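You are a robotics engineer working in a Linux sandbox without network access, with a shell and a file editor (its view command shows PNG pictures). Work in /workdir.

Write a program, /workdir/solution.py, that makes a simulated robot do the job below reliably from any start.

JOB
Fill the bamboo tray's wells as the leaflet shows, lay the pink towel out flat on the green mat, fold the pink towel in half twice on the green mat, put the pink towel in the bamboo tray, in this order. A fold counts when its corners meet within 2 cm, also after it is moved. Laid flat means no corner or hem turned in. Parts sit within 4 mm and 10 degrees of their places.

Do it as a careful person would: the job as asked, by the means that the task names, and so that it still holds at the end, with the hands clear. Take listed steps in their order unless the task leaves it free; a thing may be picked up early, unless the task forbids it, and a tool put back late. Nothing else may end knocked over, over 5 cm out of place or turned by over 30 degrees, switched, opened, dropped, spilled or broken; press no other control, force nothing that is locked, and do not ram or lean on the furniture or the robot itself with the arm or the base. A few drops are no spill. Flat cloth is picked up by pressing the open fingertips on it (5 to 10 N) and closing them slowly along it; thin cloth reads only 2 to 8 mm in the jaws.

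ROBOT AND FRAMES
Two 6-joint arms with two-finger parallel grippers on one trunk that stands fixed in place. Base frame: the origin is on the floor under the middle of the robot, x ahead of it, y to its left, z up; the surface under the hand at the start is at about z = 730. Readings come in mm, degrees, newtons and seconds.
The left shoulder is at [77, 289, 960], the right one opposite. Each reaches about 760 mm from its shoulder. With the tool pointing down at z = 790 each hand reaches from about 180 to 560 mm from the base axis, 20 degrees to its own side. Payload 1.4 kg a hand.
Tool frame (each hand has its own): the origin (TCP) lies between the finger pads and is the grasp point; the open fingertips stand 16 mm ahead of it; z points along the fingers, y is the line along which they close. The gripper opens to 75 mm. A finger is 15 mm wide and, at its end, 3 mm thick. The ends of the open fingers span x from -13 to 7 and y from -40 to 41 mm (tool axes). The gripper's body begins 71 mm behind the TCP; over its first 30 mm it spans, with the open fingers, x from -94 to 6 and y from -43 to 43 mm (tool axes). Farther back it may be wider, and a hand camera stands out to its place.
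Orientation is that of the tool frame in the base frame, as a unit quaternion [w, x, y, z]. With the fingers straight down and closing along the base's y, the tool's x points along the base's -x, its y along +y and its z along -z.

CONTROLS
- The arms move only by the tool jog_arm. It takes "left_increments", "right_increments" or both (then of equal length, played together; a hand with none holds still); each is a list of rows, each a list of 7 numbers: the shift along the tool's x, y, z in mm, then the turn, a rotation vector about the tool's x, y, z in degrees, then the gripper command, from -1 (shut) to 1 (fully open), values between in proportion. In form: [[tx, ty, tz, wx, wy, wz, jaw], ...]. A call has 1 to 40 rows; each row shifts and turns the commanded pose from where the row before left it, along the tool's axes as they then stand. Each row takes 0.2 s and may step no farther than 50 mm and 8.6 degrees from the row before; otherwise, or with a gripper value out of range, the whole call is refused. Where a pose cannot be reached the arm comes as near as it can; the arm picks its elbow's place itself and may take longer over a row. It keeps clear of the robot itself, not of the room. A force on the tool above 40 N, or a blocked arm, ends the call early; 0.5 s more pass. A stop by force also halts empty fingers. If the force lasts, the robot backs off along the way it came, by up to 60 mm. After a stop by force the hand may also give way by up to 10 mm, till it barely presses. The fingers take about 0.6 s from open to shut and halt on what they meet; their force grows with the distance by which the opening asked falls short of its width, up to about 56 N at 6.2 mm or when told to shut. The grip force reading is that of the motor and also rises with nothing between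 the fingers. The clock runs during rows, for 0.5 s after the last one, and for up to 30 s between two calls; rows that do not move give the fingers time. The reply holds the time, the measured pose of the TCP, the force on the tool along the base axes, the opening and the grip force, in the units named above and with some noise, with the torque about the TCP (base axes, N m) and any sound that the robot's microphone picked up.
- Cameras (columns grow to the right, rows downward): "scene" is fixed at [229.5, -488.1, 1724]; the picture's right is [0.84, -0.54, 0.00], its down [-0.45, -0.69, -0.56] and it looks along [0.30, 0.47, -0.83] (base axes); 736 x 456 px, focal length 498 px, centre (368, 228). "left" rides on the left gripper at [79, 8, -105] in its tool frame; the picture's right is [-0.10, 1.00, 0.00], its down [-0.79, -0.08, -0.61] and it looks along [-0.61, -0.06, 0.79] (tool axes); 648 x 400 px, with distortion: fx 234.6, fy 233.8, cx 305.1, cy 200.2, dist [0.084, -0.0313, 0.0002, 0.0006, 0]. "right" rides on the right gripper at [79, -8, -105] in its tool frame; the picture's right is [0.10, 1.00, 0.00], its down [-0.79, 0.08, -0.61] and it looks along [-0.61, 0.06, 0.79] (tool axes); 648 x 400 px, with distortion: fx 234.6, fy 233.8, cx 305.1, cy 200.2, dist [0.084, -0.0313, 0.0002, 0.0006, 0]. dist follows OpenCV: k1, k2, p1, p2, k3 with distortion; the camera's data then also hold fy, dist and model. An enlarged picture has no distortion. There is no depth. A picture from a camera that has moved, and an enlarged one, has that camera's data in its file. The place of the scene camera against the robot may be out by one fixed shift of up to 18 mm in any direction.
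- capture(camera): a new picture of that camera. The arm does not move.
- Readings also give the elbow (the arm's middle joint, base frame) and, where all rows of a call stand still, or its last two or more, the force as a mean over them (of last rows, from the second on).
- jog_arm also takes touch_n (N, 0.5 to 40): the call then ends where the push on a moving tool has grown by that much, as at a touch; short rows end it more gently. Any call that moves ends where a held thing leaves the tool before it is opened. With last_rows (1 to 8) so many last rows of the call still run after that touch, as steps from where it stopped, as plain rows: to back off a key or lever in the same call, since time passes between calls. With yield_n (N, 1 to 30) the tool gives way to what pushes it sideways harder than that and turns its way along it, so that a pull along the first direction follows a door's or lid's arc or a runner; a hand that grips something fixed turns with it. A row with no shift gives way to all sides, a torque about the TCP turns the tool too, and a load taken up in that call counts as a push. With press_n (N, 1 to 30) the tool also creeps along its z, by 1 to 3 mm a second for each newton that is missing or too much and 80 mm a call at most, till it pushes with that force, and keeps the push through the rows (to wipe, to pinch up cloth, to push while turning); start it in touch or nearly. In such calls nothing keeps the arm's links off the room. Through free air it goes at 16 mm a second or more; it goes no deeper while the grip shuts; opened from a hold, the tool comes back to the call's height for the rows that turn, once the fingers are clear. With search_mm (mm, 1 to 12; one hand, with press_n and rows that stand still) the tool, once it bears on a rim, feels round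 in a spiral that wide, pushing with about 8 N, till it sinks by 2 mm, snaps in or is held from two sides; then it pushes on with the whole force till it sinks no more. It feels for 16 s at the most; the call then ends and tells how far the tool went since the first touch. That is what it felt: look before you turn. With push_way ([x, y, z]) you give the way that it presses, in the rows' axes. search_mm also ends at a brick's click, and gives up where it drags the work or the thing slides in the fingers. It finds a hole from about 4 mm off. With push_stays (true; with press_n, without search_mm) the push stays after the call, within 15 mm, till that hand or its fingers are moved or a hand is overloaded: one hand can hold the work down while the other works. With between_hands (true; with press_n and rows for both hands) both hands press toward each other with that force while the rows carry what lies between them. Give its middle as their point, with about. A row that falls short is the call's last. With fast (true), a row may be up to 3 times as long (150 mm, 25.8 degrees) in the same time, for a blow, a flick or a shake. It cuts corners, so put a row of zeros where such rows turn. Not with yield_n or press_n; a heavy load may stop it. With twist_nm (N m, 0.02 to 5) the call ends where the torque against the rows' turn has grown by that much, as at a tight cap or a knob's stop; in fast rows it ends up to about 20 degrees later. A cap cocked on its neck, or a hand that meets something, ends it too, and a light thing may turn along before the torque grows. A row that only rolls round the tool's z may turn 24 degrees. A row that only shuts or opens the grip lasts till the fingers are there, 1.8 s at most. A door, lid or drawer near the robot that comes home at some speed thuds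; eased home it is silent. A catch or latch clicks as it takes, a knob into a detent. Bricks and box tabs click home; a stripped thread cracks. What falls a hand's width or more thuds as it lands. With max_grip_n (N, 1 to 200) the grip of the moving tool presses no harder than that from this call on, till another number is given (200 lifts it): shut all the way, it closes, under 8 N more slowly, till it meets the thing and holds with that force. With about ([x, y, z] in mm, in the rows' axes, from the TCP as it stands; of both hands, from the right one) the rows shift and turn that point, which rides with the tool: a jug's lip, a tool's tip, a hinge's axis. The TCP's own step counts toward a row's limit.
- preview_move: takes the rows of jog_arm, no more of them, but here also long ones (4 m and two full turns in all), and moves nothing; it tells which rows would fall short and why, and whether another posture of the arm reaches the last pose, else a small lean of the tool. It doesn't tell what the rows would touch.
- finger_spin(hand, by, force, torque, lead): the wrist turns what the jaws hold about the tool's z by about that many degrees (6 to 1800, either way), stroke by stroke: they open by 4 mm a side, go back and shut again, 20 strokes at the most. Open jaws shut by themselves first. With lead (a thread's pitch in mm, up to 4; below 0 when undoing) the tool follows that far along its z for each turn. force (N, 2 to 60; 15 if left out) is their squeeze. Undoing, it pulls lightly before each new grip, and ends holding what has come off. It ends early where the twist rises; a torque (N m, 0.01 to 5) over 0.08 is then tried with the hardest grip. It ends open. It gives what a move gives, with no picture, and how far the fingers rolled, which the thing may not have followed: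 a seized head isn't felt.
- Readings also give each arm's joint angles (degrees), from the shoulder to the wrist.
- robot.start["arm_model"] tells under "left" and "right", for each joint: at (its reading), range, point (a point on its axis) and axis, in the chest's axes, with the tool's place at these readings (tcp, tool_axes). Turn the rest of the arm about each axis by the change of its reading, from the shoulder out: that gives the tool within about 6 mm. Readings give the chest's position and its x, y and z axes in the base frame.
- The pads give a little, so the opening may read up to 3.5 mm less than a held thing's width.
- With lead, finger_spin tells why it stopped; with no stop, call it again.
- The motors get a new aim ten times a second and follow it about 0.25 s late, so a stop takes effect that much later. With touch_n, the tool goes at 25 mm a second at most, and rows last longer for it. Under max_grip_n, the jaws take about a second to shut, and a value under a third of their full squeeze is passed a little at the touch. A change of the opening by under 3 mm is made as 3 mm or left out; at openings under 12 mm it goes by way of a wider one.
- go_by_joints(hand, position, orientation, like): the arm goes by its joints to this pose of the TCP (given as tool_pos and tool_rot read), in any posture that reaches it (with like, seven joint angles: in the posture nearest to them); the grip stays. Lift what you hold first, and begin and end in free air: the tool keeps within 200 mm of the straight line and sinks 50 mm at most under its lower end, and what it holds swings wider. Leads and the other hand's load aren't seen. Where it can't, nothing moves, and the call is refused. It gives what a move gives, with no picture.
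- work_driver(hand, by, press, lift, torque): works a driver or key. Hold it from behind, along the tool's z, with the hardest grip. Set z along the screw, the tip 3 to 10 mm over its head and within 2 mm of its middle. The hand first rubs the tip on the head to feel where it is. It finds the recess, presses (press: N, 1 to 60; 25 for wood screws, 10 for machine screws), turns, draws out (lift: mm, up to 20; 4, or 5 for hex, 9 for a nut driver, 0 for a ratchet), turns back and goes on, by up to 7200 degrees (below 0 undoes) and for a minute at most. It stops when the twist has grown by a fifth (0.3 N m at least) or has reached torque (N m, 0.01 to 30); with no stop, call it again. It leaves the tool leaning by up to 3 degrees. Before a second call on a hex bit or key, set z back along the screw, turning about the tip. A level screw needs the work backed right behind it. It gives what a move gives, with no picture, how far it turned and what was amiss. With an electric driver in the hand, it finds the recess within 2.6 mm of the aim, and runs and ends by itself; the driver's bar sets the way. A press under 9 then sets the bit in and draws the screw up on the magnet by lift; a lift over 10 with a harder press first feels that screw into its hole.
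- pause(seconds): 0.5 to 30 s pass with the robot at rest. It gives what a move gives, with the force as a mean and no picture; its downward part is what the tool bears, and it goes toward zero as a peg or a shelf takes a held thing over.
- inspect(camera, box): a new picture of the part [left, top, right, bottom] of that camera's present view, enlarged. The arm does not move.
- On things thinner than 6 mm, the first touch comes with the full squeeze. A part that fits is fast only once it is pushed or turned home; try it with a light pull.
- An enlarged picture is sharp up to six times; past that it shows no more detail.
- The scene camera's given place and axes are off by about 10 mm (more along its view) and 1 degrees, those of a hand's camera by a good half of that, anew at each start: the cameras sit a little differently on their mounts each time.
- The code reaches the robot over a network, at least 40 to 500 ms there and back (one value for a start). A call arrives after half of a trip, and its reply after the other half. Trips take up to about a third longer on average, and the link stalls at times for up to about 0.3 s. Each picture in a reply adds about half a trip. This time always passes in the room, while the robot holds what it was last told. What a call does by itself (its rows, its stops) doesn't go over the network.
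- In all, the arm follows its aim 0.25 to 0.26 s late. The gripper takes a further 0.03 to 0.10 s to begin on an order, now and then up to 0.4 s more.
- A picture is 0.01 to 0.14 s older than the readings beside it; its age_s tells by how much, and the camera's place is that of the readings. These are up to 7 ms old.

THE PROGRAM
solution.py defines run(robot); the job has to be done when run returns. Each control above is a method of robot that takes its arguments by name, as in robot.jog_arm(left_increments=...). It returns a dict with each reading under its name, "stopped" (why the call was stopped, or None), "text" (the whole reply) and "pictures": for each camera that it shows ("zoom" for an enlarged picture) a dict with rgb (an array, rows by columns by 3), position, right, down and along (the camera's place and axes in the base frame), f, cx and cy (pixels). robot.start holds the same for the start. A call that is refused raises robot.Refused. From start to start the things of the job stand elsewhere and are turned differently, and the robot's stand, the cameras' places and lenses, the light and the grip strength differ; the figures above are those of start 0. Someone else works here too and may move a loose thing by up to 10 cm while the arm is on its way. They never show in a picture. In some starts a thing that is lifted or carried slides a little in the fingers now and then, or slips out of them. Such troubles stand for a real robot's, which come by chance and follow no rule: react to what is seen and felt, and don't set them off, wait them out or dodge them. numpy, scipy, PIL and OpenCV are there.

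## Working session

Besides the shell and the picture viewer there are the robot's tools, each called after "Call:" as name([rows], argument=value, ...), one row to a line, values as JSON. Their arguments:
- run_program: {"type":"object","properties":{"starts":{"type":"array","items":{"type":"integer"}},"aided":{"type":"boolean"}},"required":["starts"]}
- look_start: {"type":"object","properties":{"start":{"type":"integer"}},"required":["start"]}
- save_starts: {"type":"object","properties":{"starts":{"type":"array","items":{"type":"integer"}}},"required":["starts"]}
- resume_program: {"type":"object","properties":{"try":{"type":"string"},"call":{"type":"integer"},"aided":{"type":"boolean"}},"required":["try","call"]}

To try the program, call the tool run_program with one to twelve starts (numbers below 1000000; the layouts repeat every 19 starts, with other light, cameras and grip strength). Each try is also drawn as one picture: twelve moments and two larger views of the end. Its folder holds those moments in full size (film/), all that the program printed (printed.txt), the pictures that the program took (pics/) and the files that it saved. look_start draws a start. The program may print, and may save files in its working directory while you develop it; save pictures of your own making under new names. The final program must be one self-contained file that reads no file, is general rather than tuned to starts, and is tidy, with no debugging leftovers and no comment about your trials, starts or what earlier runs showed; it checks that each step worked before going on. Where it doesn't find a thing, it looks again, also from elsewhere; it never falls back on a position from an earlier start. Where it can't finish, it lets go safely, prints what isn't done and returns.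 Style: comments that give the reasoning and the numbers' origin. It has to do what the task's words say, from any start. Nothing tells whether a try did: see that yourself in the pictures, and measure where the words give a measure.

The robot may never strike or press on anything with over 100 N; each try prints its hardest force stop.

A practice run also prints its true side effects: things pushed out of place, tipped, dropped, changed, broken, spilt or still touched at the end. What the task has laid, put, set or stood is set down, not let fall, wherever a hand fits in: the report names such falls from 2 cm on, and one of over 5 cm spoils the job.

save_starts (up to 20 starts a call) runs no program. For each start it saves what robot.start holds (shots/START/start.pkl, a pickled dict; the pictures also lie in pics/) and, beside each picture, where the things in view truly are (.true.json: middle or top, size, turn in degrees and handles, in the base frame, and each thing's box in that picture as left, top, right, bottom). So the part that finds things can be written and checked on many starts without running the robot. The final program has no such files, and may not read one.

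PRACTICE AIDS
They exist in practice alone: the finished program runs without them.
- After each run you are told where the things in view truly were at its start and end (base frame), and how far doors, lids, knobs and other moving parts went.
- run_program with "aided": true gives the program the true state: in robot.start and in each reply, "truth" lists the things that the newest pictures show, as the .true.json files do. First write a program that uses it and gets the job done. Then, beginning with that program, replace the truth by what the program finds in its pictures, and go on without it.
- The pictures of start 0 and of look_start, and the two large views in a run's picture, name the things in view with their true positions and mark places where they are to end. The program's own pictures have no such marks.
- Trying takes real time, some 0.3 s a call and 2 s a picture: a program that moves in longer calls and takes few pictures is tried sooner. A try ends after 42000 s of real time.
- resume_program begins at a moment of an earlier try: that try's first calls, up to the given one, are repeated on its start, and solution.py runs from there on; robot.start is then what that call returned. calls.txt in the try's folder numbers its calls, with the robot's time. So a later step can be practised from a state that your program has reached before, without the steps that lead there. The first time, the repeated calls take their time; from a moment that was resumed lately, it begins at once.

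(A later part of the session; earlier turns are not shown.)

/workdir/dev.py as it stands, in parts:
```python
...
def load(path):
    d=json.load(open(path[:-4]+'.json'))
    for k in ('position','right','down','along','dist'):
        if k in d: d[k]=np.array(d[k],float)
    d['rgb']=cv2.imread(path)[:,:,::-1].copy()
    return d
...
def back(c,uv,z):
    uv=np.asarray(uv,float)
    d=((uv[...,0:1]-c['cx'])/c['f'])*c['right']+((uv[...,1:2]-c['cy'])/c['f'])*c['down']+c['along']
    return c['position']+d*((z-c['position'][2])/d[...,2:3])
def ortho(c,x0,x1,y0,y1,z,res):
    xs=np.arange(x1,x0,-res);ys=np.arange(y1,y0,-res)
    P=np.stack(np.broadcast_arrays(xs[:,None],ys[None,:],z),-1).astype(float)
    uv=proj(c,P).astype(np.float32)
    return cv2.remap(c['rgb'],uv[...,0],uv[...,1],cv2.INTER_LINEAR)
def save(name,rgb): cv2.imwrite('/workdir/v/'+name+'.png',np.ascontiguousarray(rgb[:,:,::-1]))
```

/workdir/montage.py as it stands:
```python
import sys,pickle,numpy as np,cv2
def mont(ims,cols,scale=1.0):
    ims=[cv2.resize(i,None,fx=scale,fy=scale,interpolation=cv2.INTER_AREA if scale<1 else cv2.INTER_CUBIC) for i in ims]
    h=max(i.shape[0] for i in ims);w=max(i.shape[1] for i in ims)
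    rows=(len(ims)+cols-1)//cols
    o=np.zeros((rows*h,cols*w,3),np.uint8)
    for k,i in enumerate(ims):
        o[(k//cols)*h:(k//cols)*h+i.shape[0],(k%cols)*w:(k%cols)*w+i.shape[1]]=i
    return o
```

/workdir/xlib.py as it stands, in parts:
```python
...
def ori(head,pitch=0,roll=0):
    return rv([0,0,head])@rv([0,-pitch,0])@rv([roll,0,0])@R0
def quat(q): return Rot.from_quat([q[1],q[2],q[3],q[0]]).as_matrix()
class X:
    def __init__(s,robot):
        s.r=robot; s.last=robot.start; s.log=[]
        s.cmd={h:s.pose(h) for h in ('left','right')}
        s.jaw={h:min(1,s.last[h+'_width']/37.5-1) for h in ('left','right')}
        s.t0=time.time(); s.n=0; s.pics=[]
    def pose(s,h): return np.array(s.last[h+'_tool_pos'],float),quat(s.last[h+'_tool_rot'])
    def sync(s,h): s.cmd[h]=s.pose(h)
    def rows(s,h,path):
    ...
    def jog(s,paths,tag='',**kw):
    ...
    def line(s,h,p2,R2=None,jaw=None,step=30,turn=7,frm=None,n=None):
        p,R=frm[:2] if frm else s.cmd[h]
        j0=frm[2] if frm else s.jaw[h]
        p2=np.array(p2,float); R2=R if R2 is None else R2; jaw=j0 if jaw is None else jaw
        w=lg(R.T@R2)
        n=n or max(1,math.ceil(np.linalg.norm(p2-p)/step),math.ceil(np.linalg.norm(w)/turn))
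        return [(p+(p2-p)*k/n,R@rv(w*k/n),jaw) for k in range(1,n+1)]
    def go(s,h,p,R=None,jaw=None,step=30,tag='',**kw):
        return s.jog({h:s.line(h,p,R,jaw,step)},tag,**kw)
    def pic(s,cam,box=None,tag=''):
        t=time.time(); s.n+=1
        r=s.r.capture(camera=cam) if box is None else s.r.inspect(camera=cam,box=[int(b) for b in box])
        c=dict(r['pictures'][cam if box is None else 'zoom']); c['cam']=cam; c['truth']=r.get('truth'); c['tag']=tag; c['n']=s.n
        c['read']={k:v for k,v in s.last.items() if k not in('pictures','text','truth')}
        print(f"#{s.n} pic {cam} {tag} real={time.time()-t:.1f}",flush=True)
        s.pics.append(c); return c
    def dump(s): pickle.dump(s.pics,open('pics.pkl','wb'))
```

View /workdir/v/a.png

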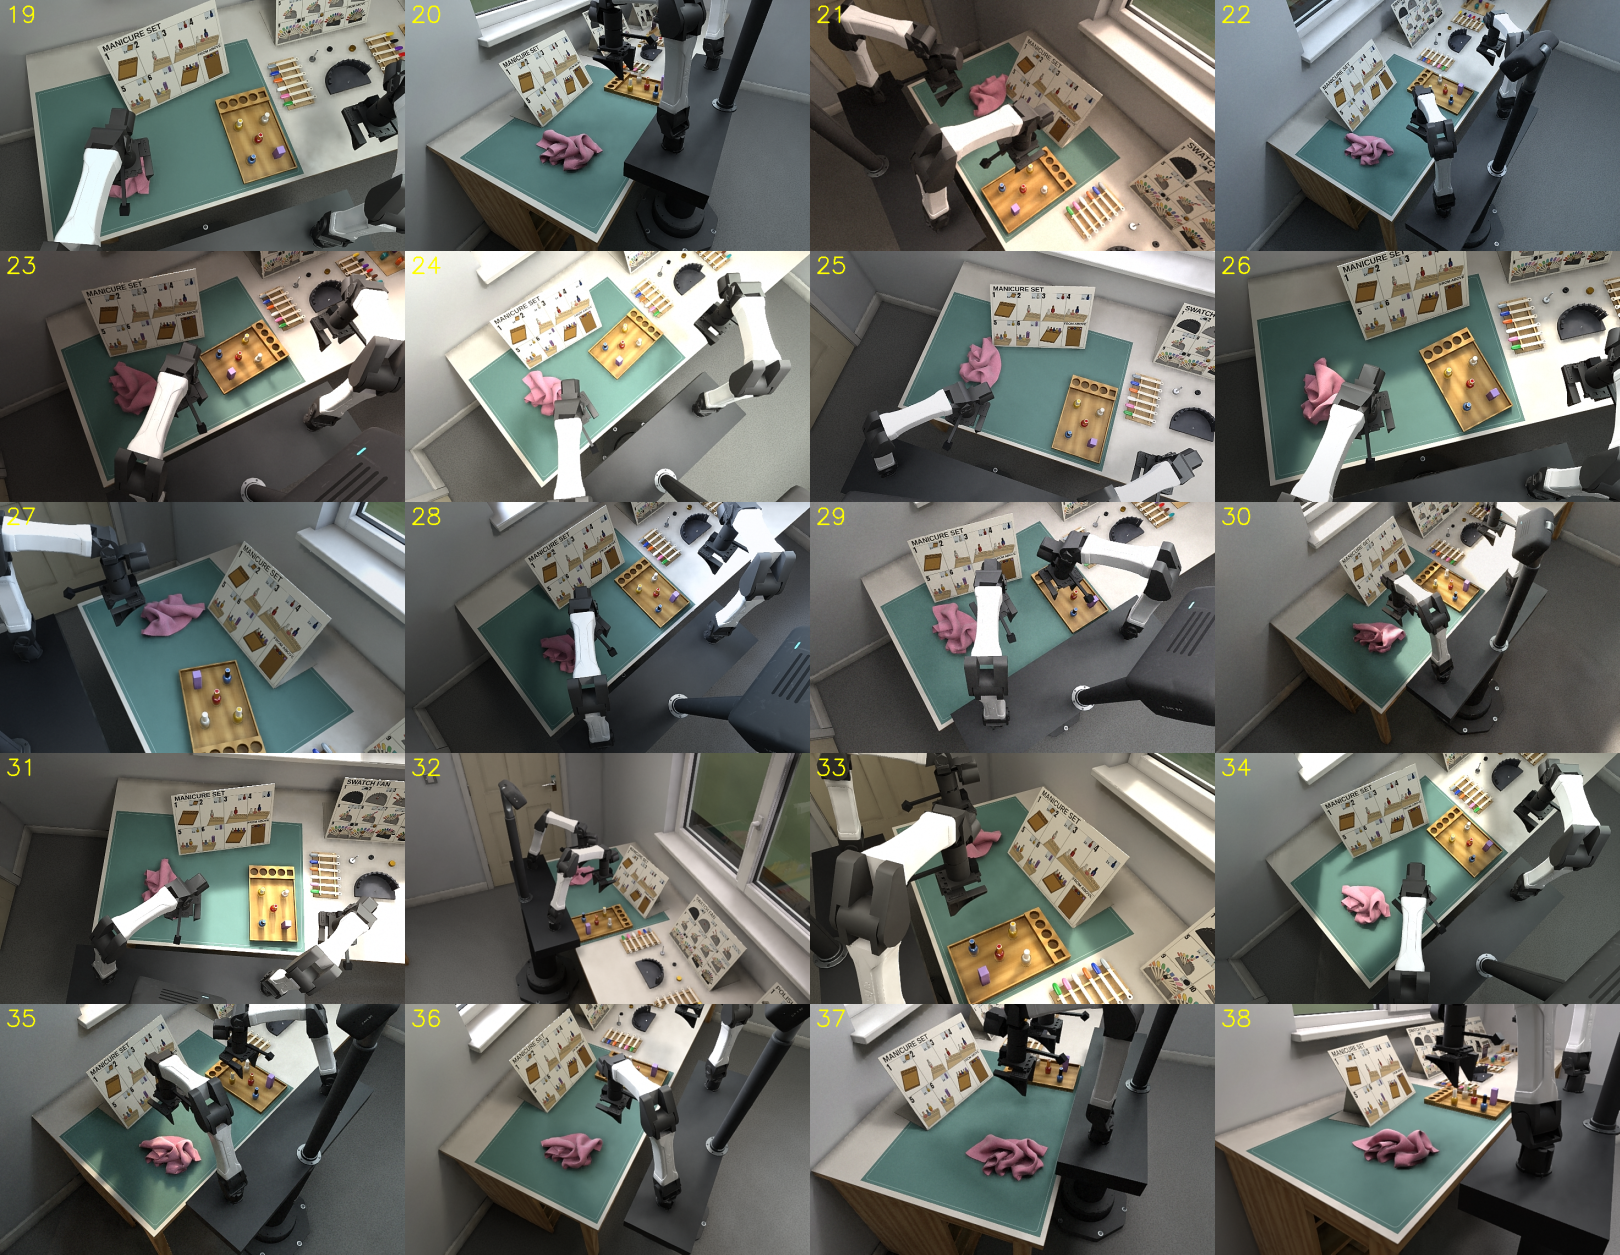

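```bash
cd /workdir
python3 - <<'E'
s=open('xlib.py').read()
s=s.replace("class X:","LOG=open('log.txt','w')\ndef print(*a,**k):\n    LOG.write(' '.join(str(x) for x in a)+'\\n'); LOG.flush()\nclass X:")
s=s.replace(""" q={r[h+'_joint angles']} stop={r['stopped']}\"""",""" {r['stopped'] or ''}\"""")
s+='''
    def towel(s,r=None,show=True):
        for t in (r or s.last).get('truth') or []:
            if t['name']=='pink towel':
                if show: print('   towel',np.array(t['own_corners']).astype(int).tolist(),{k:v for k,v in t.items() if k not in('name','own_corners','corners','box')})
                return np.array(t['own_corners'])
    def still(s,h,jaws,tag='',**kw):
        p,R=s.cmd[h]
        return s.jog({h:[(p,R,j) for j in jaws]},tag,**kw)
    def zoom(s,cam,P,rad,tag=''):
        if cam=='scene': c=s.r.start['pictures']['scene'] if 'scene' in s.r.start['pictures'] else s.scene
        d=np.array(P)-c['position']; z=d@c['along']; u=c['cx']+c['f']*(d@c['right'])/z; v=c['cy']+c['f']*(d@c['down'])/z; r=c['f']*rad/z
        return s.pic(cam,[max(0,u-r),max(0,v-r*.62),min(736,u+r),min(456,v+r*.62)],tag)
'''
open('xlib.py','w').write(s)
E
cat > exp.py <<'E'
def run(robot):
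    x=X(robot)
    try:
        x.jog({'left':x.line('left',[230,480,950],ori(30,10)),'right':x.line('right',[230,-300,950],ori(0,10))})
        x.pic('scene'); C=x.towel(robot.start)
        x.zoom('scene',[480,200,750],220)
        x.go('left',[400,215,900],ori(0,0)); x.pic('left',[110,0,500,240])
        c=C[3]; mid=np.array([484,207,733.]); u=mid-c; u/=np.linalg.norm(u)
        c=C[2]; u=mid-c; u/=np.linalg.norm(u)
        head=np.degrees(np.arctan2(u[1],u[0])); g=c+22*u
        x.go('left',[g[0],g[1],790],ori(head,0),jaw=0.5); x.pic('left'); x.pic('left',[205,100,405,260])
        x.go('left',[g[0],g[1],760],step=10)
        x.go('left',[g[0],g[1],735],step=3,touch_n=4,tag='touch'); x.sync('left')
        x.still('left',[0.5]*5,press_n=6,tag='press'); x.pic('left',[205,100,405,260])
        x.still('left',list(np.linspace(0.4,-1,12))+[-1,-1],press_n=6,tag='close'); x.towel();x.pic('left',[205,100,405,260]); x.zoom('scene',g,120)
        x.sync('left'); p,R=x.cmd['left']
        x.go('left',p+[0,0,40],step=10,tag='lift'); x.towel(); x.pic('left',[205,100,405,260]); x.zoom('scene',g,120)
        x.go('left',[400,150,900],step=20,tag='lift'); x.towel(); x.zoom('scene',[430,180,830],260)
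        x.go('left',[430,150,1060],ori(0,30),step=20,tag='lift'); x.towel(); x.zoom('scene',[430,180,900],340)
        x.go('left',[430,150,1180],ori(-20,60),step=20,tag='lift'); x.towel(); x.zoom('scene',[430,180,950],400)
        x.pic('left')
        x.go('right',[330,-150,900],ori(70,50)); x.pic('right'); x.towel()
    finally: x.dump()
E
cat xlib.py exp.py > solution.py
cat > show.py <<'E'
import sys
from dev import *
d=sorted(glob.glob('runs/*'+sys.argv[1]))[-1]
P=pickle.load(open(d+'/pics.pkl','rb'))
idx=eval(sys.argv[2]) if len(sys.argv)>2 else range(len(P))
cols=int(sys.argv[3]) if len(sys.argv)>3 else 3
w=int(sys.argv[4]) if len(sys.argv)>4 else 520
ims=[]
for i in idx:
    im=P[i]['rgb']; im=cv2.resize(im,(w,int(w*.62)),interpolation=cv2.INTER_AREA)
    cv2.putText(im,f"{i} #{P[i]['n']} {P[i]['cam']} {P[i]['tag']}",(4,16),0,.5,(255,255,0),1); ims.append(im)
save('a',mont(ims,cols)); print(d,len(P))
E
```

```text
(no output)
```

Call:
run_program(starts=[15], aided=true)

```text
start 15: the program ran to its end; ended at 32 s after 27 calls; force stops 0; side effects: mani towel is still touched; picture: runs/005_start15/film.png
truly, at the start (base frame, mm): base coat bottle middle [435.0, -405.0, 772.0], turned -90.0 degrees; colour coat bottle middle [370.0, -355.0, 772.0], turned -90.0 degrees; gloss coat bottle middle [305.0, -305.0, 772.0], turned -90.0 degrees; nail oil bottle middle [440.0, -305.0, 772.0], turned -90.0 degrees; sanding block middle [300.0, -403.0, 772.0], turned -90.0 degrees; pink towel middle [484.0, 207.0, 755.0], its own corners [[554.0, 289.0, 733.0], [438.0, 221.0, 733.0], [368.0, 155.0, 733.0], [628.0, 228.0, 733.0]], 26% lying open; green mat top [510.0, -35.0, 730.0], turned 90.0 degrees; bamboo tray top [373.0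, -355.0, 735.0], turned -90.0 degrees; bamboo tray middle [400.0, -355.0, 743.0], turned -90.0 degrees; swatch stick middle [474.0, -568.0, 748.0], turned 89.0 degrees; swatch stick middle [508.0, -568.0, 748.0], turned 90.0 degrees
truly, at the end (base frame, mm): base coat bottle middle [435.0, -405.0, 772.0], turned -90.0 degrees; colour coat bottle middle [370.0, -355.0, 772.0], turned -90.0 degrees; gloss coat bottle middle [305.0, -305.0, 772.0], turned -90.0 degrees; nail oil bottle middle [440.0, -305.0, 772.0], turned -90.0 degrees; sanding block middle [300.0, -403.0, 772.0], turned -90.0 degrees; pink towel middle [463.0, 135.0, 1103.0], its own corners [[431.0, 133.0, 901.0], [447.0, 196.0, 1056.0], [427.0, 136.0, 1130.0], [498.0, 97.0, 955.0]], 12% lying open; green mat top [510.0, -35.0, 730.0], turned 90.0 degrees; bamboo tray top [373.0, -355.0, 735.0], turned -90.0 degrees; bamboo tray middle [400.0, -355.0, 743.0], turned -90.0 degrees; leaflet middle [738.0, -121.0, 863.0], turned -105.0 degrees; swatch stick middle [474.0, -568.0, 748.0], turned 89.0 degrees
```

```bash
cd /workdir; python3 show.py start15; grep -v ' pic ' $(ls -d runs/*start15|tail -1)/log.txt
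```

```text
runs/005_start15 15
#1  t=3.6 real=2.3 left pos=[228.1 478.  950.2] err=[-1.9 -2.   0.2] rot=[-0.   0.8  0.9] F=[-1.0, -2.4, -0.5] w=74.9 g=0.0 
#1  t=3.6 real=2.3 right pos=[ 228.9 -300.   949.7] err=[-1.1  0.  -0.3] rot=[ 0.   0.5 -0.6] F=[2.1, 0.2, 0.6] w=74.9 g=0.1 
   towel [[554, 289, 733], [438, 221, 733], [368, 155, 733], [628, 228, 733]] {'centre': [484.0, 207.0, 755.0], 'top_z': 802.0, 'lies_open': 0.26}
#4  t=6.5 real=2.1 left pos=[403.5 214.2 900.2] err=[ 3.5 -0.8  0.2] rot=[-0.1 -1.  -0.5] F=[-2.5, 0.9, 0.0] w=74.9 g=0.1 
#6  t=8.1 real=1.2 left pos=[385.1 165.  792.3] err=[-3.   1.   2.3] rot=[ 0.1  0.7 -1.5] F=[-0.5, 0.6, 1.1] w=56.2 g=0.0 
#9  t=9.4 real=3.6 left pos=[386.8 164.1 762. ] err=[-1.3  0.1  2. ] rot=[ 0.   0.4 -0.5] F=[-0.1, -0.4, 1.2] w=56.2 g=0.1 
#10 touch t=11.3 real=9.8 left pos=[387.5 163.4 751.5] err=[-0.6 -0.6 16.5] rot=[-0.3  0.3 -0.6] F=[-1.2, 0.7, 3.0] w=56.2 g=0.0 stopped in row 7 (left hand): the force on the tool changed by as much as was asked; the commanded pose now lies on the row's line, as far along as the tool got
    ["stopped in row 7 (left hand): the force on the tool changed by as much as was asked; the commanded pose now lies on the row's line, as far along as the tool got"]
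#11 press t=12.9 real=7.3 left pos=[387.2 163.5 750.3] err=[-0.3  0.1 -1.2] rot=[ 0.1 -0.1  0.2] F=[0.3, 1.1, 7.6] w=55.8 g=0.1 
#13 close t=21.3 real=57.6 left pos=[390.1 157.6 749.1] err=[ 2.6 -5.8 -2.4] rot=[-1.5 -0.6  0.4] F=[1.8, -0.7, 7.9] w=6.2 g=23.4 
   towel [[554, 289, 733], [439, 227, 733], [362, 139, 733], [628, 227, 733]] {'centre': [485.0, 207.0, 752.0], 'top_z': 797.0, 'lies_open': 0.25}
#16 lift t=22.8 real=9.4 left pos=[389.  160.1 783.4] err=[-1.1  2.5 -5.7] rot=[ 1.1  0.1 -0.1] F=[0.3, 0.0, -1.9] w=6.2 g=21.9 
   towel [[554, 289, 733], [439, 229, 733], [363, 144, 759], [628, 226, 733]] {'centre': [485.0, 209.0, 760.0], 'top_z': 821.0, 'lies_open': 0.24}
#19 lift t=24.7 real=10.4 left pos=[401.9 148.9 892.5] err=[ 1.9 -1.1 -7.5] rot=[ 1.1 -0.1 -0.2] F=[-0.3, 0.6, -1.3] w=6.2 g=21.1 
   towel [[555, 289, 733], [425, 196, 736], [376, 133, 867], [628, 221, 737]] {'centre': [485.0, 195.0, 808.0], 'top_z': 930.0, 'lies_open': 0.21}
#21 lift t=27.1 real=14.8 left pos=[ 427.3  142.4 1051.7] err=[-2.7 -7.6 -8.3] rot=[0.5 1.3 1.6] F=[0.5, 0.6, -1.6] w=4.7 g=54.4 
   towel [[431, 135, 764], [448, 195, 918], [410, 137, 1013], [522, 117, 814]] {'centre': [478.0, 149.0, 966.0], 'top_z': 1115.0, 'lies_open': 0.12}
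#23 lift t=29.1 real=13.1 left pos=[ 428.1  143.7 1172.4] err=[-1.9 -6.3 -7.6] rot=[1.9 1.9 1.9] F=[1.3, -0.9, 1.6] w=4.7 g=53.7 
   towel [[434, 133, 900], [449, 196, 1056], [426, 136, 1130], [499, 98, 955]] {'centre': [464.0, 136.0, 1104.0], 'top_z': 1248.0, 'lies_open': 0.12}
#26  t=32.3 real=13.6 right pos=[ 326.2 -155.6  894.6] err=[-3.8 -5.6 -5.4] rot=[-1.   2.5 -2.2] F=[-1.9, -0.3, -0.6] w=74.9 g=0.1 
   towel [[430, 133, 901], [447, 196, 1056], [427, 136, 1130], [497, 97, 955]] {'centre': [462.0, 135.0, 1103.0], 'top_z': 1248.0, 'lies_open': 0.12}
```

View /workdir/v/a.png

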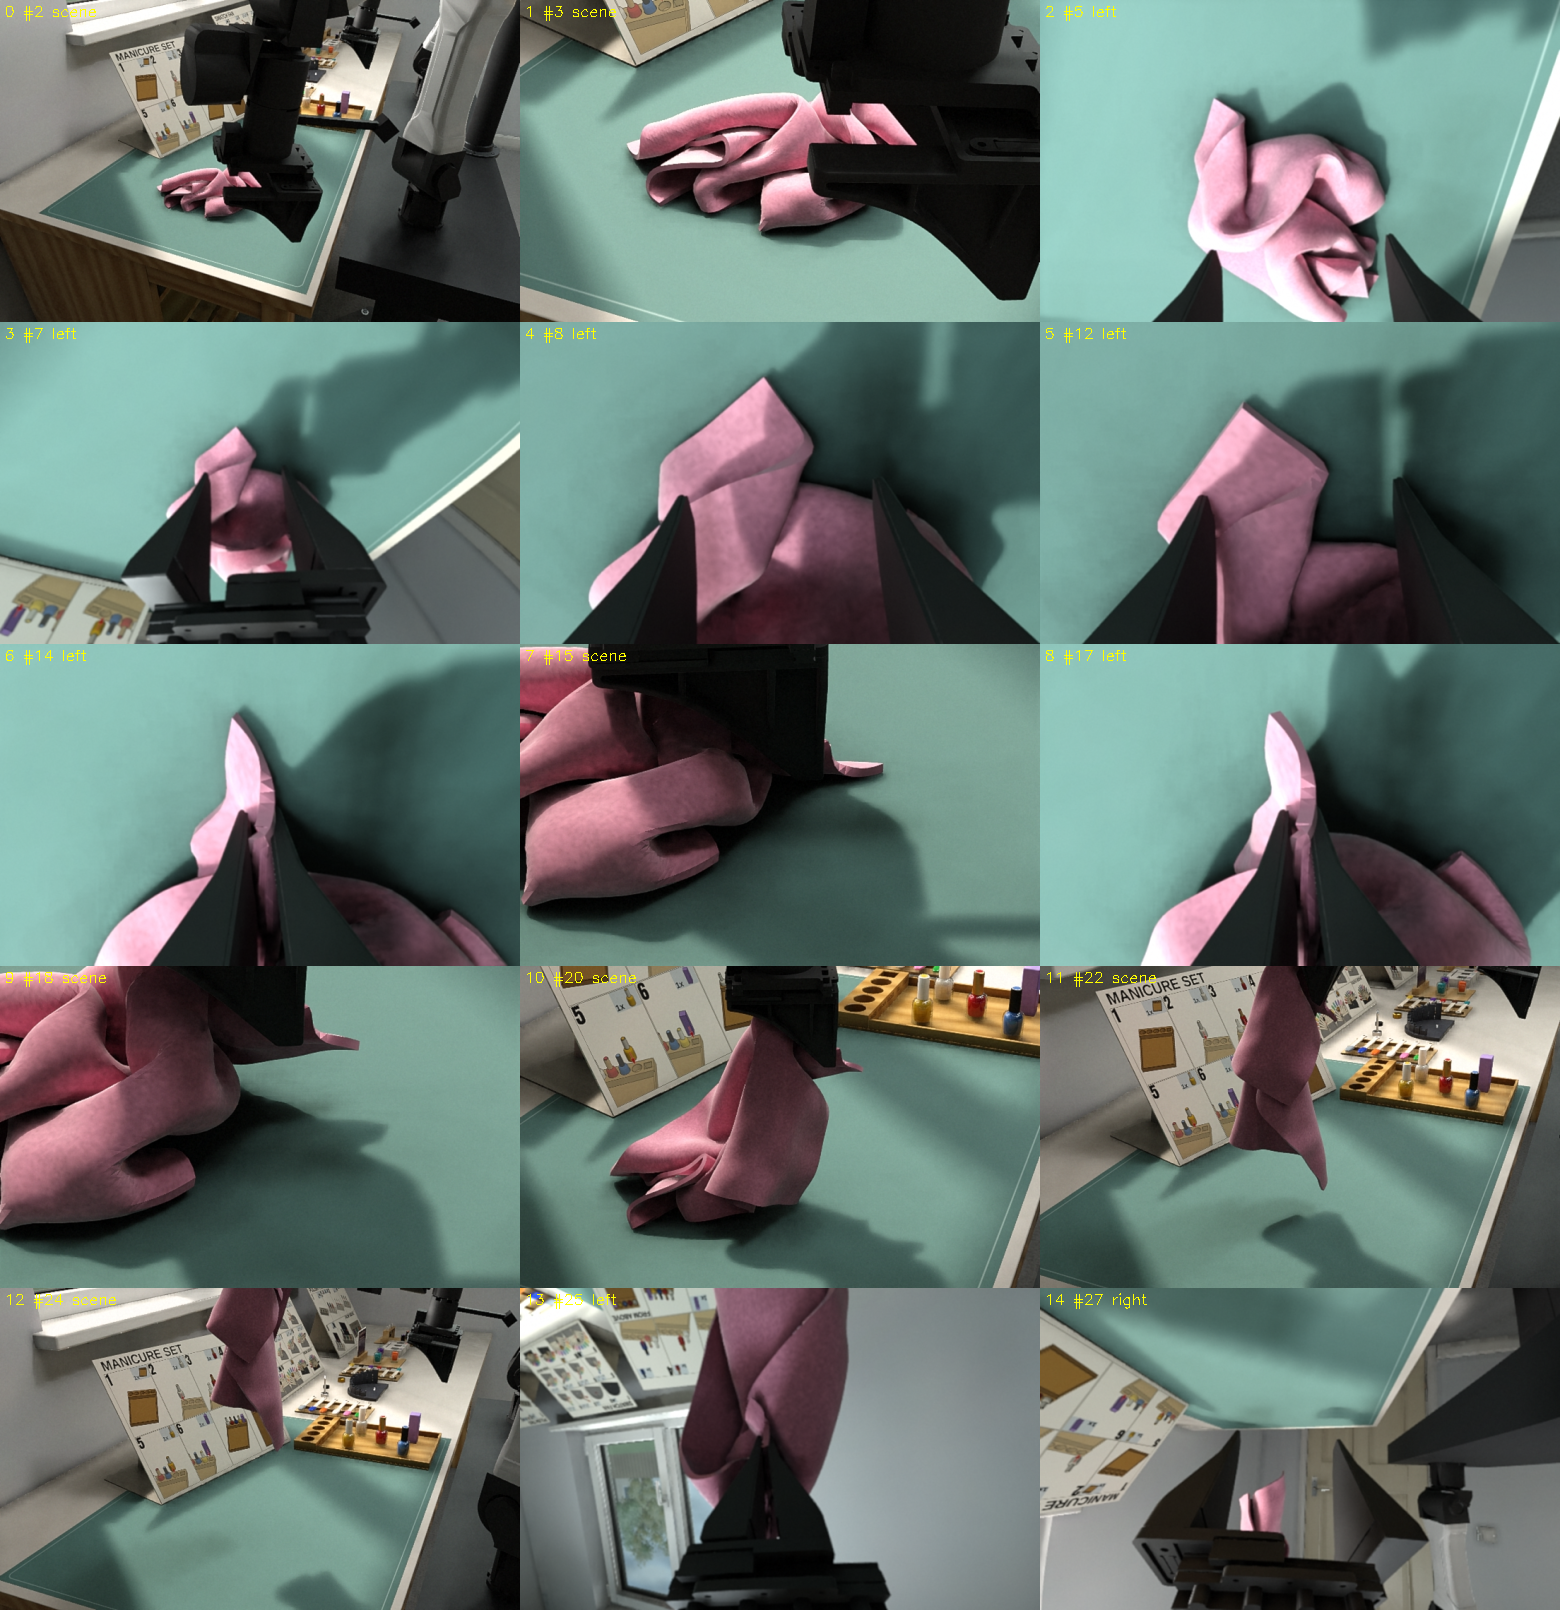

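```bash
cd /workdir
cat > stats.py <<'E'
from dev import *
out=[]
for s in range(39):
    d=pickle.load(open(f'shots/{s}/start.pkl','rb'))
    for cam in ('left','right'):
        c=d['pictures'][cam]; T=json.load(open(f'shots/{s}/pics/000_{cam}.true.json'))['things']
        row=[]
        im=c['rgb'].astype(float)+6
        a=np.log(im[...,0]/im[...,1]); b=np.log(im[...,2]/im[...,1]); L=im.max(-1)
        for name,m in (('mat',(a<-.15)&(b<.25)&(L>40)),('tray',(a>.1)&(b<-.35)&(L>60)),('towel',(a>.15)&(b>0)&(L>50)),('white',(abs(a)<.15)&(abs(b)<.25)&(L>150))):
            row.append(f"{name} {np.median(a[m]):+.2f} {np.median(b[m]):+.2f} {np.median(L[m]):3.0f}" if m.sum()>300 else name+' '*16)
        if s%3==0: print(s,cam[0],' | '.join(row))
E
python3 stats.py; python3 -c "
from dev import *
c=load('runs/002_start4/pics/004_zoom.png')
o=ortho(c,190,330,-450,-300,730,0.25); save('a',o)
im=c['rgb'];
print(back(c,(697,411),730),back(c,(673,399),730), back(c,(609,260),730),back(c,(604,244),730))
"
```

```text
0 l mat -0.28 -0.08 109 | tray +0.24 -0.53 159 | towel +0.42 +0.13 114 | white +0.03 -0.08 180
0 r mat -0.30 -0.02 126 | tray +0.24 -0.48 156 | towel +0.38 +0.21 117 | white +0.00 -0.00 214
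3 l mat -0.23 -0.09 130 | tray +0.23 -0.46 137 | towel +0.36 +0.12 138 | white +0.01 -0.05 183
3 r mat -0.24 -0.08 150 | tray +0.22 -0.44 140 | towel +0.39 +0.12 177 | white +0.00 -0.04 228
6 l mat -0.24 -0.10 115 | tray +0.27 -0.54 137 | towel +0.45 +0.12 127 | white +0.05 -0.09 217
6 r mat -0.27 -0.07 129 | tray +0.25 -0.48  87 | towel +0.41 +0.13 154 | white -0.01 -0.05 231
9 l mat -0.25 -0.07 110 | tray +0.30 -0.58 163 | towel +0.46 +0.12 123 | white +0.06 -0.07 169
9 r mat -0.36 -0.04 104 | tray +0.21 -0.49 153 | towel +0.38 +0.16 107 | white -0.00 -0.06 223
12 l mat -0.33 +0.01 108 | tray +0.22 -0.42 164 | towel +0.38 +0.21 127 | white +0.01 +0.00 192
12 r mat -0.35 +0.00  97 | tray +0.23 -0.41 150 | towel +0.42 +0.22 114 | white +0.01 +0.01 190
15 l mat -0.32 -0.05 158 | tray +0.20 -0.53 204 | towel +0.35 +0.12 183 | white -0.03 -0.05 202
15 r mat -0.27 -0.07 143 | tray +0.24 -0.49 203 | towel +0.38 +0.11 211 | white +0.02 -0.05 228
18 l mat -0.29 -0.12  86 | tray +0.29 -0.66 175 | towel +0.44 +0.11 128 | white +0.05 -0.11 170
18 r mat -0.27 -0.14  94 | tray +0.27 -0.58 180 | towel +0.44 +0.13 101 | white +0.02 -0.10 226
21 l mat -0.23 -0.11 124 | tray +0.28 -0.56 210 | towel +0.42 +0.08 161 | white +0.06 -0.10 196
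21 r mat -0.27 -0.06 119 | tray +0.26 -0.48 202 | towel +0.41 +0.14 165 | white +0.02 -0.03 257
24 l mat -0.23 -0.11 136 | tray +0.29 -0.61 206 | towel +0.42 +0.07 182 | white +0.06 -0.10 207
24 r mat -0.23 -0.10 168 | tray +0.27 -0.53 180 | towel +0.42 +0.09 212 | white +0.00 -0.06 261
27 l mat -0.36 +0.00 110 | tray +0.19 -0.44 123 | towel +0.32 +0.19 119 | white -0.04 -0.01 186
27 r mat -0.36 +0.02 165 | tray +0.19 -0.46 163 | towel +0.27 +0.21 158 | white -0.04 +0.00 253
30 l mat -0.26 -0.09 123 | tray +0.25 -0.62 173 | towel +0.41 +0.10 164 | white +0.02 -0.07 186
30 r mat -0.27 -0.07  92 | tray +0.28 -0.57 151 | towel +0.41 +0.12 144 | white +0.00 -0.06 261
33 l mat -0.27 -0.14 121 | tray +0.27 -0.59 163 | towel +0.45 +0.06 163 | white +0.05 -0.14 201
33 r mat -0.25 -0.11  98 | tray +0.27 -0.48 144 | towel +0.47 +0.10 128 | white +0.03 -0.08 241
36 l mat -0.26 -0.08 126 | tray +0.26 -0.52 172 | towel +0.42 +0.11 140 | white +0.04 -0.09 186
36 r mat -0.26 -0.07 129 | tray +0.26 -0.48 153 | towel +0.38 +0.13 166 | white +0.04 -0.05 225
[ 207.43385492 -436.07869115  730.        ] [ 221.67467734 -423.34486041  730.        ] [ 335.48203788 -425.34418273  730.        ] [ 348.38178585 -427.29237833  730.        ]
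```

View /workdir/v/a.png

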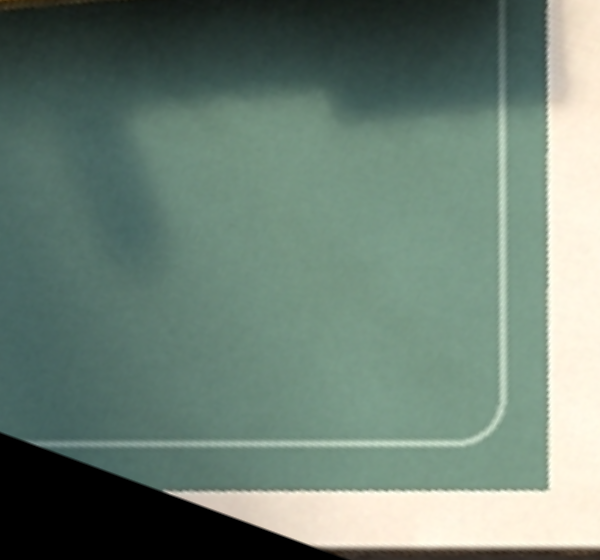

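```bash
cd /workdir
cat > fit0.py <<'E'
import numpy as np, cv2
from scipy.spatial.transform import Rotation as Rot
from scipy.optimize import least_squares
def rv(v): return Rot.from_rotvec(np.radians(v)).as_matrix()
def lg(R): return np.degrees(Rot.from_matrix(R).as_rotvec())
class Pic:
    def __init__(s,c):
        s.rgb=c['rgb']; s.f=np.array([c['f'],c.get('fy',c['f'])]); s.c=np.array([c['cx'],c['cy']]); s.dist=c.get('dist')
        u,_,vt=np.linalg.svd(np.stack([c['right'],c['down'],c['along']],1)); s.R=u@vt; s.t=np.array(c['position'],float)
        s.im=cv2.GaussianBlur(s.rgb.astype(np.float32),(0,0),0.6)
    def project(s,P,R=None,t=None):
        R=s.R if R is None else R; t=s.t if t is None else t
        Q=(P-t)@R; z=np.maximum(Q[...,2:],1e-3); xy=Q[...,:2]/z
        if s.dist is not None:
            k1,k2,p1,p2,_=s.dist; x,y=xy[...,0],xy[...,1]; r2=np.minimum(x*x+y*y,2.9)
            g=1+k1*r2+k2*r2*r2
            xy=np.stack([x*g+2*p1*x*y+p2*(r2+2*x*x),y*g+p1*(r2+2*y*y)+2*p2*x*y],-1)
        return xy*s.f+s.c
def chroma(c):
    c=c+6; return np.log(c[...,0]/c[...,1]),np.log(c[...,2]/c[...,1]),c.max(-1)
def ramp(x,a,b): return np.clip((x-a)/(b-a),0,1)
def matness(c):
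    a,b,L=chroma(c); return ramp(a,-.08,-.17)*ramp(b,.25,.12)*ramp(L,22,40)
def woodness(c):
    a,b,L=chroma(c); return ramp(a,.03,.12)*ramp(b,-.2,-.32)*ramp(L,18,32)
def paleness(c):
    a,b,L=chroma(c); return ramp(abs(a),.16,.1)*ramp(abs(b+.05),.25,.17)*ramp(L,60,95)
def seg(a,b,inward,step=8):
    a,b=np.array(a,float),np.array(b,float); n=max(2,int(np.linalg.norm(b-a)/step)); k=(np.arange(n)+.5)[:,None]/n
    return np.hstack([a+(b-a)*k,np.tile((b-a)/np.linalg.norm(b-a),(n,1)),np.tile(inward,(n,1))])
def tray_edges(eye,rim=748.):
    E=[]
    for sg in (-1,1):
        out=sg*eye[0]>100
        E.append(seg([100*sg,-163,730 if out else rim],[100*sg,100,730 if out else rim],[-sg,0,0]))
        E.append(seg([100*sg,109,730 if out else 756],[100*sg,163,730 if out else 756],[-sg,0,0],4))
    z=730 if eye[1]>165 else 756; E.append(seg([-98,165,z],[98,165,z],[0,-1,0],5))
    z=730 if eye[1]<-165 else rim; E.append(seg([-98,-165,z],[98,-165,z],[0,1,0]))
    return np.vstack(E)
def well_edges(r=17.,h=14.):
    E=[]; a=np.arange(24)*np.pi/12; c,s_,o=np.cos(a),np.sin(a),0*a
    for u in (-80,-40,0,40): E.append(np.stack([u+r*c,136+r*s_,756+o,-s_,c,o,-c,-s_,o],1))
    for sg in (-1,1):
        E.append(seg([80+sg*h,124,756],[80+sg*h,148,756],[-sg,0,0],4)); E.append(seg([68,136+sg*h,756],[92,136+sg*h,756],[0,-sg,0],4))
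    return np.vstack(E)
def mat_edges():
    E=[]
    for sg in (-1,1):
        E.append(seg([440*sg,-298,730],[440*sg,298,730],[-sg,0,0],10)); E.append(seg([-438,300*sg,730],[438,300*sg,730],[0,-sg,0],10))
    return np.vstack(E)
def place(E,pose):
    R=rv([0,0,pose[2]]); return np.hstack([E[:,:3]@R.T+[pose[0],pose[1],0],E[:,3:6]@R.T,E[:,6:]@R.T])
def find(pic,E,kind,reach):
    P=E[:,:3]; uv=pic.project(P); tg=pic.project(P+E[:,3:6])-uv; inw=pic.project(P+E[:,6:])-uv
    Q=(P-pic.t)@pic.R
    h,w=pic.rgb.shape[:2]
    ok=(Q[:,2]>40)&(np.hypot(Q[:,0],Q[:,1])<1.65*Q[:,2])&(uv[:,0]>4)&(uv[:,0]<w-5)&(uv[:,1]>4)&(uv[:,1]<h-5)
    n=np.stack([-tg[:,1],tg[:,0]],1); n/=np.linalg.norm(n,axis=1,keepdims=True)+1e-9; n*=-np.sign((n*inw).sum(1))[:,None]
    idx=np.nonzero(ok)[0]; uv,n=uv[ok],n[ok]
    if not len(idx): return idx,uv,n,np.zeros(0)
    s=np.arange(-reach-4,reach+4.1,.5); S=(uv[:,None]+n[:,None]*s[None,:,None]).astype(np.float32)
    C=cv2.remap(pic.im,S[...,0],S[...,1],cv2.INTER_LINEAR)
    I=(C[:,2:-14]+C[:,4:-12])/2; O=(C[:,14:-2]+C[:,12:-4])/2
    if kind=='mat': q=matness(I)*paleness(O)*ramp(O.sum(-1)/(I.sum(-1)+1),1.05,1.25)
    elif kind=='tray': q=woodness(I)*np.maximum(matness(O),paleness(O))
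    else: q=woodness(O)*ramp(O.sum(-1)/(I.sum(-1)+1),1.12,1.4)*ramp(chroma(I)[1],-.05,-.2)
    d=O-I; g=((C[:,9:-7]-C[:,7:-9])*d).sum(-1)/(np.linalg.norm(d,axis=-1)+1e-6)
    sc=q*np.maximum(g,0)*(1-.3*abs(s[8:-8])/reach); k=sc.argmax(1); i=np.arange(len(k))
    good=(q[i,k]>.4)&(k>0)&(k<sc.shape[1]-1); k=np.clip(k,1,sc.shape[1]-2)
    a,b,c=g[i,k-1],g[i,k],g[i,k+1]; off=s[8:-8][k]+.5*np.clip(.5*(a-c)/np.minimum(a-2*b+c,-1e-6),-1,1)
    return idx[good],(uv+n*off[:,None])[good],n[good],q[i,k][good]
def locate(pic,mat,tray,rim=748.,dbg=False):
    R0,t0=pic.R.copy(),pic.t.copy(); x=np.zeros(6)
    for reach in (40,25,12,6,3,3):
        eye=rv([0,0,-tray[2]])@(pic.t-[tray[0],tray[1],0])
        sets=[(place(mat_edges(),mat),'mat'),(place(tray_edges(eye,rim),tray),'tray')]+([(place(well_edges(),tray),'well')] if reach<=6 else [])
        P,U,N,K=[],[],[],[]
        for E,kind in sets:
            i,u,n,q=find(pic,E,kind,reach); P.append(E[i,:3]);U.append(u);N.append(n);K+= [kind]*len(i)
        P,U,N=map(np.vstack,(P,U,N))
        def res(x): return np.r_[((pic.project(P,R0@rv(x[3:]),t0+x[:3])-U)*N).sum(1),x[:3]/60,x[3:]/12]
        o=least_squares(res,x,loss='cauchy',f_scale=max(.5,reach/8)); x=o.x; pic.R,pic.t=R0@rv(x[3:]),t0+x[:3]
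    r=o.fun[:-6]; cov=np.linalg.inv(o.jac.T@o.jac)*.25
    return x,np.sqrt(np.diag(cov)),r,np.array(K),P,U,N
E
cat > t1.py <<'E'
from dev import *
from fit0 import *
import sys
for run,mat,tray in (('003_start0',(560,65,90),(450,-255,-90)),):
    PP=pickle.load(open(f'runs/{run}/pics.pkl','rb')); ims=[]
    for c in PP:
        p=Pic(c); x,sd,r,K,P,U,N=locate(p,mat,tray)
        print(c['cam'][0],np.round(x,1),np.round(sd[:3].max(),1),' '.join(f"{k}:{(K==k).sum()}/{np.median(r[K==k]):+.1f}/{np.median(abs(r[K==k])):.1f}" for k in ('mat','tray','well') if (K==k).any()))
        im=c['rgb'].copy()
        for u,e in zip(U,r): cv2.circle(im,tuple(int(round(v)) for v in u),1,(0,255,0) if abs(e)<1 else (255,0,0),-1)
        ims.append(im)
    save('a',mont([ims[i] for i in (1,4,10,12)],2))
E
python3 t1.py
```

```text
s [-11.   -8.   16.6   0.2   0.2  -0. ] 1.2 mat:220/-0.0/0.1 tray:143/+1.4/1.4 well:120/+0.1/0.4
r [10.3 12.8 -5.8  1.3 -0.5 -1.9] 0.8 mat:71/-0.0/0.2 tray:68/-0.1/0.2 well:85/+0.8/1.0
r [10.6 13.  -5.4  1.4 -0.4 -1.9] 0.8 mat:70/-0.0/0.2 tray:68/-0.1/0.2 well:86/+0.8/0.9
r [10.7 13.3 -6.4  1.5 -0.3 -1.9] 0.8 mat:71/+0.0/0.2 tray:68/-0.1/0.2 well:84/+0.9/0.9
r [ 8.9 -0.5 -7.  -1.2 -1.1 -1.9] 1.0 mat:42/+0.0/0.1 tray:66/-0.1/0.3 well:120/+0.2/0.3
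r [ 11.    2.  -12.3  -1.1  -1.   -2.1] 0.8 mat:39/+0.1/0.1 tray:83/-0.1/0.1 well:66/+0.4/0.6
r [  1.4 -56.6 -32.8  -0.7   7.6   5.7] 1.6 mat:71/+0.5/0.6 tray:87/-0.1/0.4 well:37/-0.2/1.6
r [ 11.4   4.7 -14.2  -1.2  -1.6  -2.6] 0.8 mat:38/+0.1/0.1 tray:76/-0.1/0.2 well:79/+0.4/0.5
r [ 11.5   5.6 -15.5  -1.1  -1.8  -2.8] 0.8 mat:38/+0.1/0.2 tray:76/-0.1/0.2 well:82/+0.2/0.4
r [ 11.3   6.9 -16.3  -1.2  -1.8  -2.8] 0.8 mat:37/+0.0/0.1 tray:76/-0.1/0.2 well:76/+0.2/0.5
r [ 8.9 10.2 -5.   1.2 -0.5 -1.7] 0.9 mat:131/+0.0/0.1 tray:109/+1.5/1.5 well:85/+0.4/1.0
r [  1.1 -60.5   6.4   3.8   6.4   5.6] 0.6 mat:52/+0.1/0.2 tray:101/-0.2/0.5 well:47/-0.0/1.0
r [10.7  4.3 -7.8  0.  -0.7 -2.3] 0.5 mat:64/-0.0/0.2 tray:90/-0.1/0.2 well:112/+0.2/0.7
r [ 7.6  9.9 -8.7  0.2 -1.3 -2.2] 0.4 mat:92/-0.0/0.1 tray:69/-0.2/0.3 well:86/+0.2/0.8
r [ 7.4  9.8 -8.4  0.3 -1.2 -2.2] 0.3 mat:96/-0.0/0.1 tray:71/-0.2/0.2 well:87/+0.1/0.9
r [ 7.2 10.9 -9.   0.4 -1.1 -2.3] 0.3 mat:92/-0.0/0.1 tray:69/-0.2/0.3 well:80/+0.1/0.8
r [ 7.5 10.2 -3.2  1.2 -0.5 -1.4] 0.4 mat:162/-0.0/0.1 tray:123/+0.4/0.5 well:90/+0.4/0.5
r [10.3 10.2 -3.2  0.8 -0.4 -1.7] 0.4 mat:83/-0.0/0.2 tray:92/+0.0/0.4 well:104/+0.4/0.4
r [ 3.8 13.4 -7.9  0.8 -1.1 -2.3] 0.7 mat:45/-0.0/0.1 tray:96/-0.1/0.2 well:112/+0.3/0.9
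r [ 8.3  0.2 -6.7 -1.3 -1.  -1.9] 0.8 mat:47/+0.1/0.1 tray:79/-0.2/0.3 well:120/+0.2/0.3
r [ 8.9  0.6 -6.6 -1.3 -1.  -2. ] 0.9 mat:46/+0.0/0.1 tray:81/-0.2/0.3 well:120/+0.1/0.3
r [ 9.6  0.7 -7.2 -1.3 -1.3 -1.9] 0.9 mat:47/+0.1/0.1 tray:78/-0.2/0.2 well:120/+0.2/0.3
r [ 9.4  3.1 -3.2 -0.9 -0.9 -2. ] 0.9 mat:27/+0.1/0.1 tray:83/-0.1/0.4 well:95/+0.2/0.4
r [11.3 -1.  -1.8 -0.  -1.5 -2. ] 1.4 mat:42/-0.1/0.1 tray:65/-0.0/0.2 well:119/+0.1/0.3
r [  6.4  -2.1 -12.8  -2.2  -1.2  -2. ] 0.8 mat:39/-0.0/0.1 tray:73/-0.0/0.4 well:92/+0.4/0.7
l [ 5.7  6.2  2.8 -1.  -2.2  4.7] 1.2 mat:34/+0.0/0.1 tray:60/-0.1/0.1 well:92/+0.3/0.4
l [ 7.9  0.5  1.1 -0.5 -1.6  4.9] 1.6 mat:31/-0.0/0.1 tray:61/-0.0/0.2 well:39/+0.1/0.2
l [10.1 -2.4  4.  -0.4 -1.9  4.7] 0.8 mat:42/-0.0/0.1 tray:70/-0.0/0.1 well:23/+0.3/0.4
l [ 9.4  4.1  0.3 -0.6 -2.   4.7] 1.1 mat:34/+0.1/0.2 tray:94/-0.0/0.3 well:55/+0.3/0.4
l [252.2 -10.2 315.2  23.3 -10.4   6. ] 6.3 mat:43/+0.0/0.1 tray:69/-0.0/0.3 well:22/-0.2/0.5
l [ 9.2  0.9  1.7 -0.7 -2.3  4.8] 0.5 mat:61/-0.0/0.1 tray:106/-0.1/0.2 well:60/+0.5/0.5
l [ 4.   7.7  5.1 -1.1 -2.3  4.4] 0.6 mat:81/+0.0/0.1 tray:109/-0.1/0.1 well:76/+0.4/0.4
l [ 9.3  5.7  3.2 -0.8 -1.7  5.2] 1.9 mat:32/+0.0/0.1 tray:43/+0.0/0.1 well:13/+0.0/0.4
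l [ 4.6  8.6  0.3 -1.  -2.4  5. ] 0.8 mat:53/+0.0/0.1 tray:96/-0.0/0.1 well:112/+0.3/0.3
l [ 5.9  7.9  2.2 -1.3 -2.3  4.3] 0.6 mat:46/+0.0/0.1 tray:113/-0.1/0.1 well:102/+0.3/0.3
```

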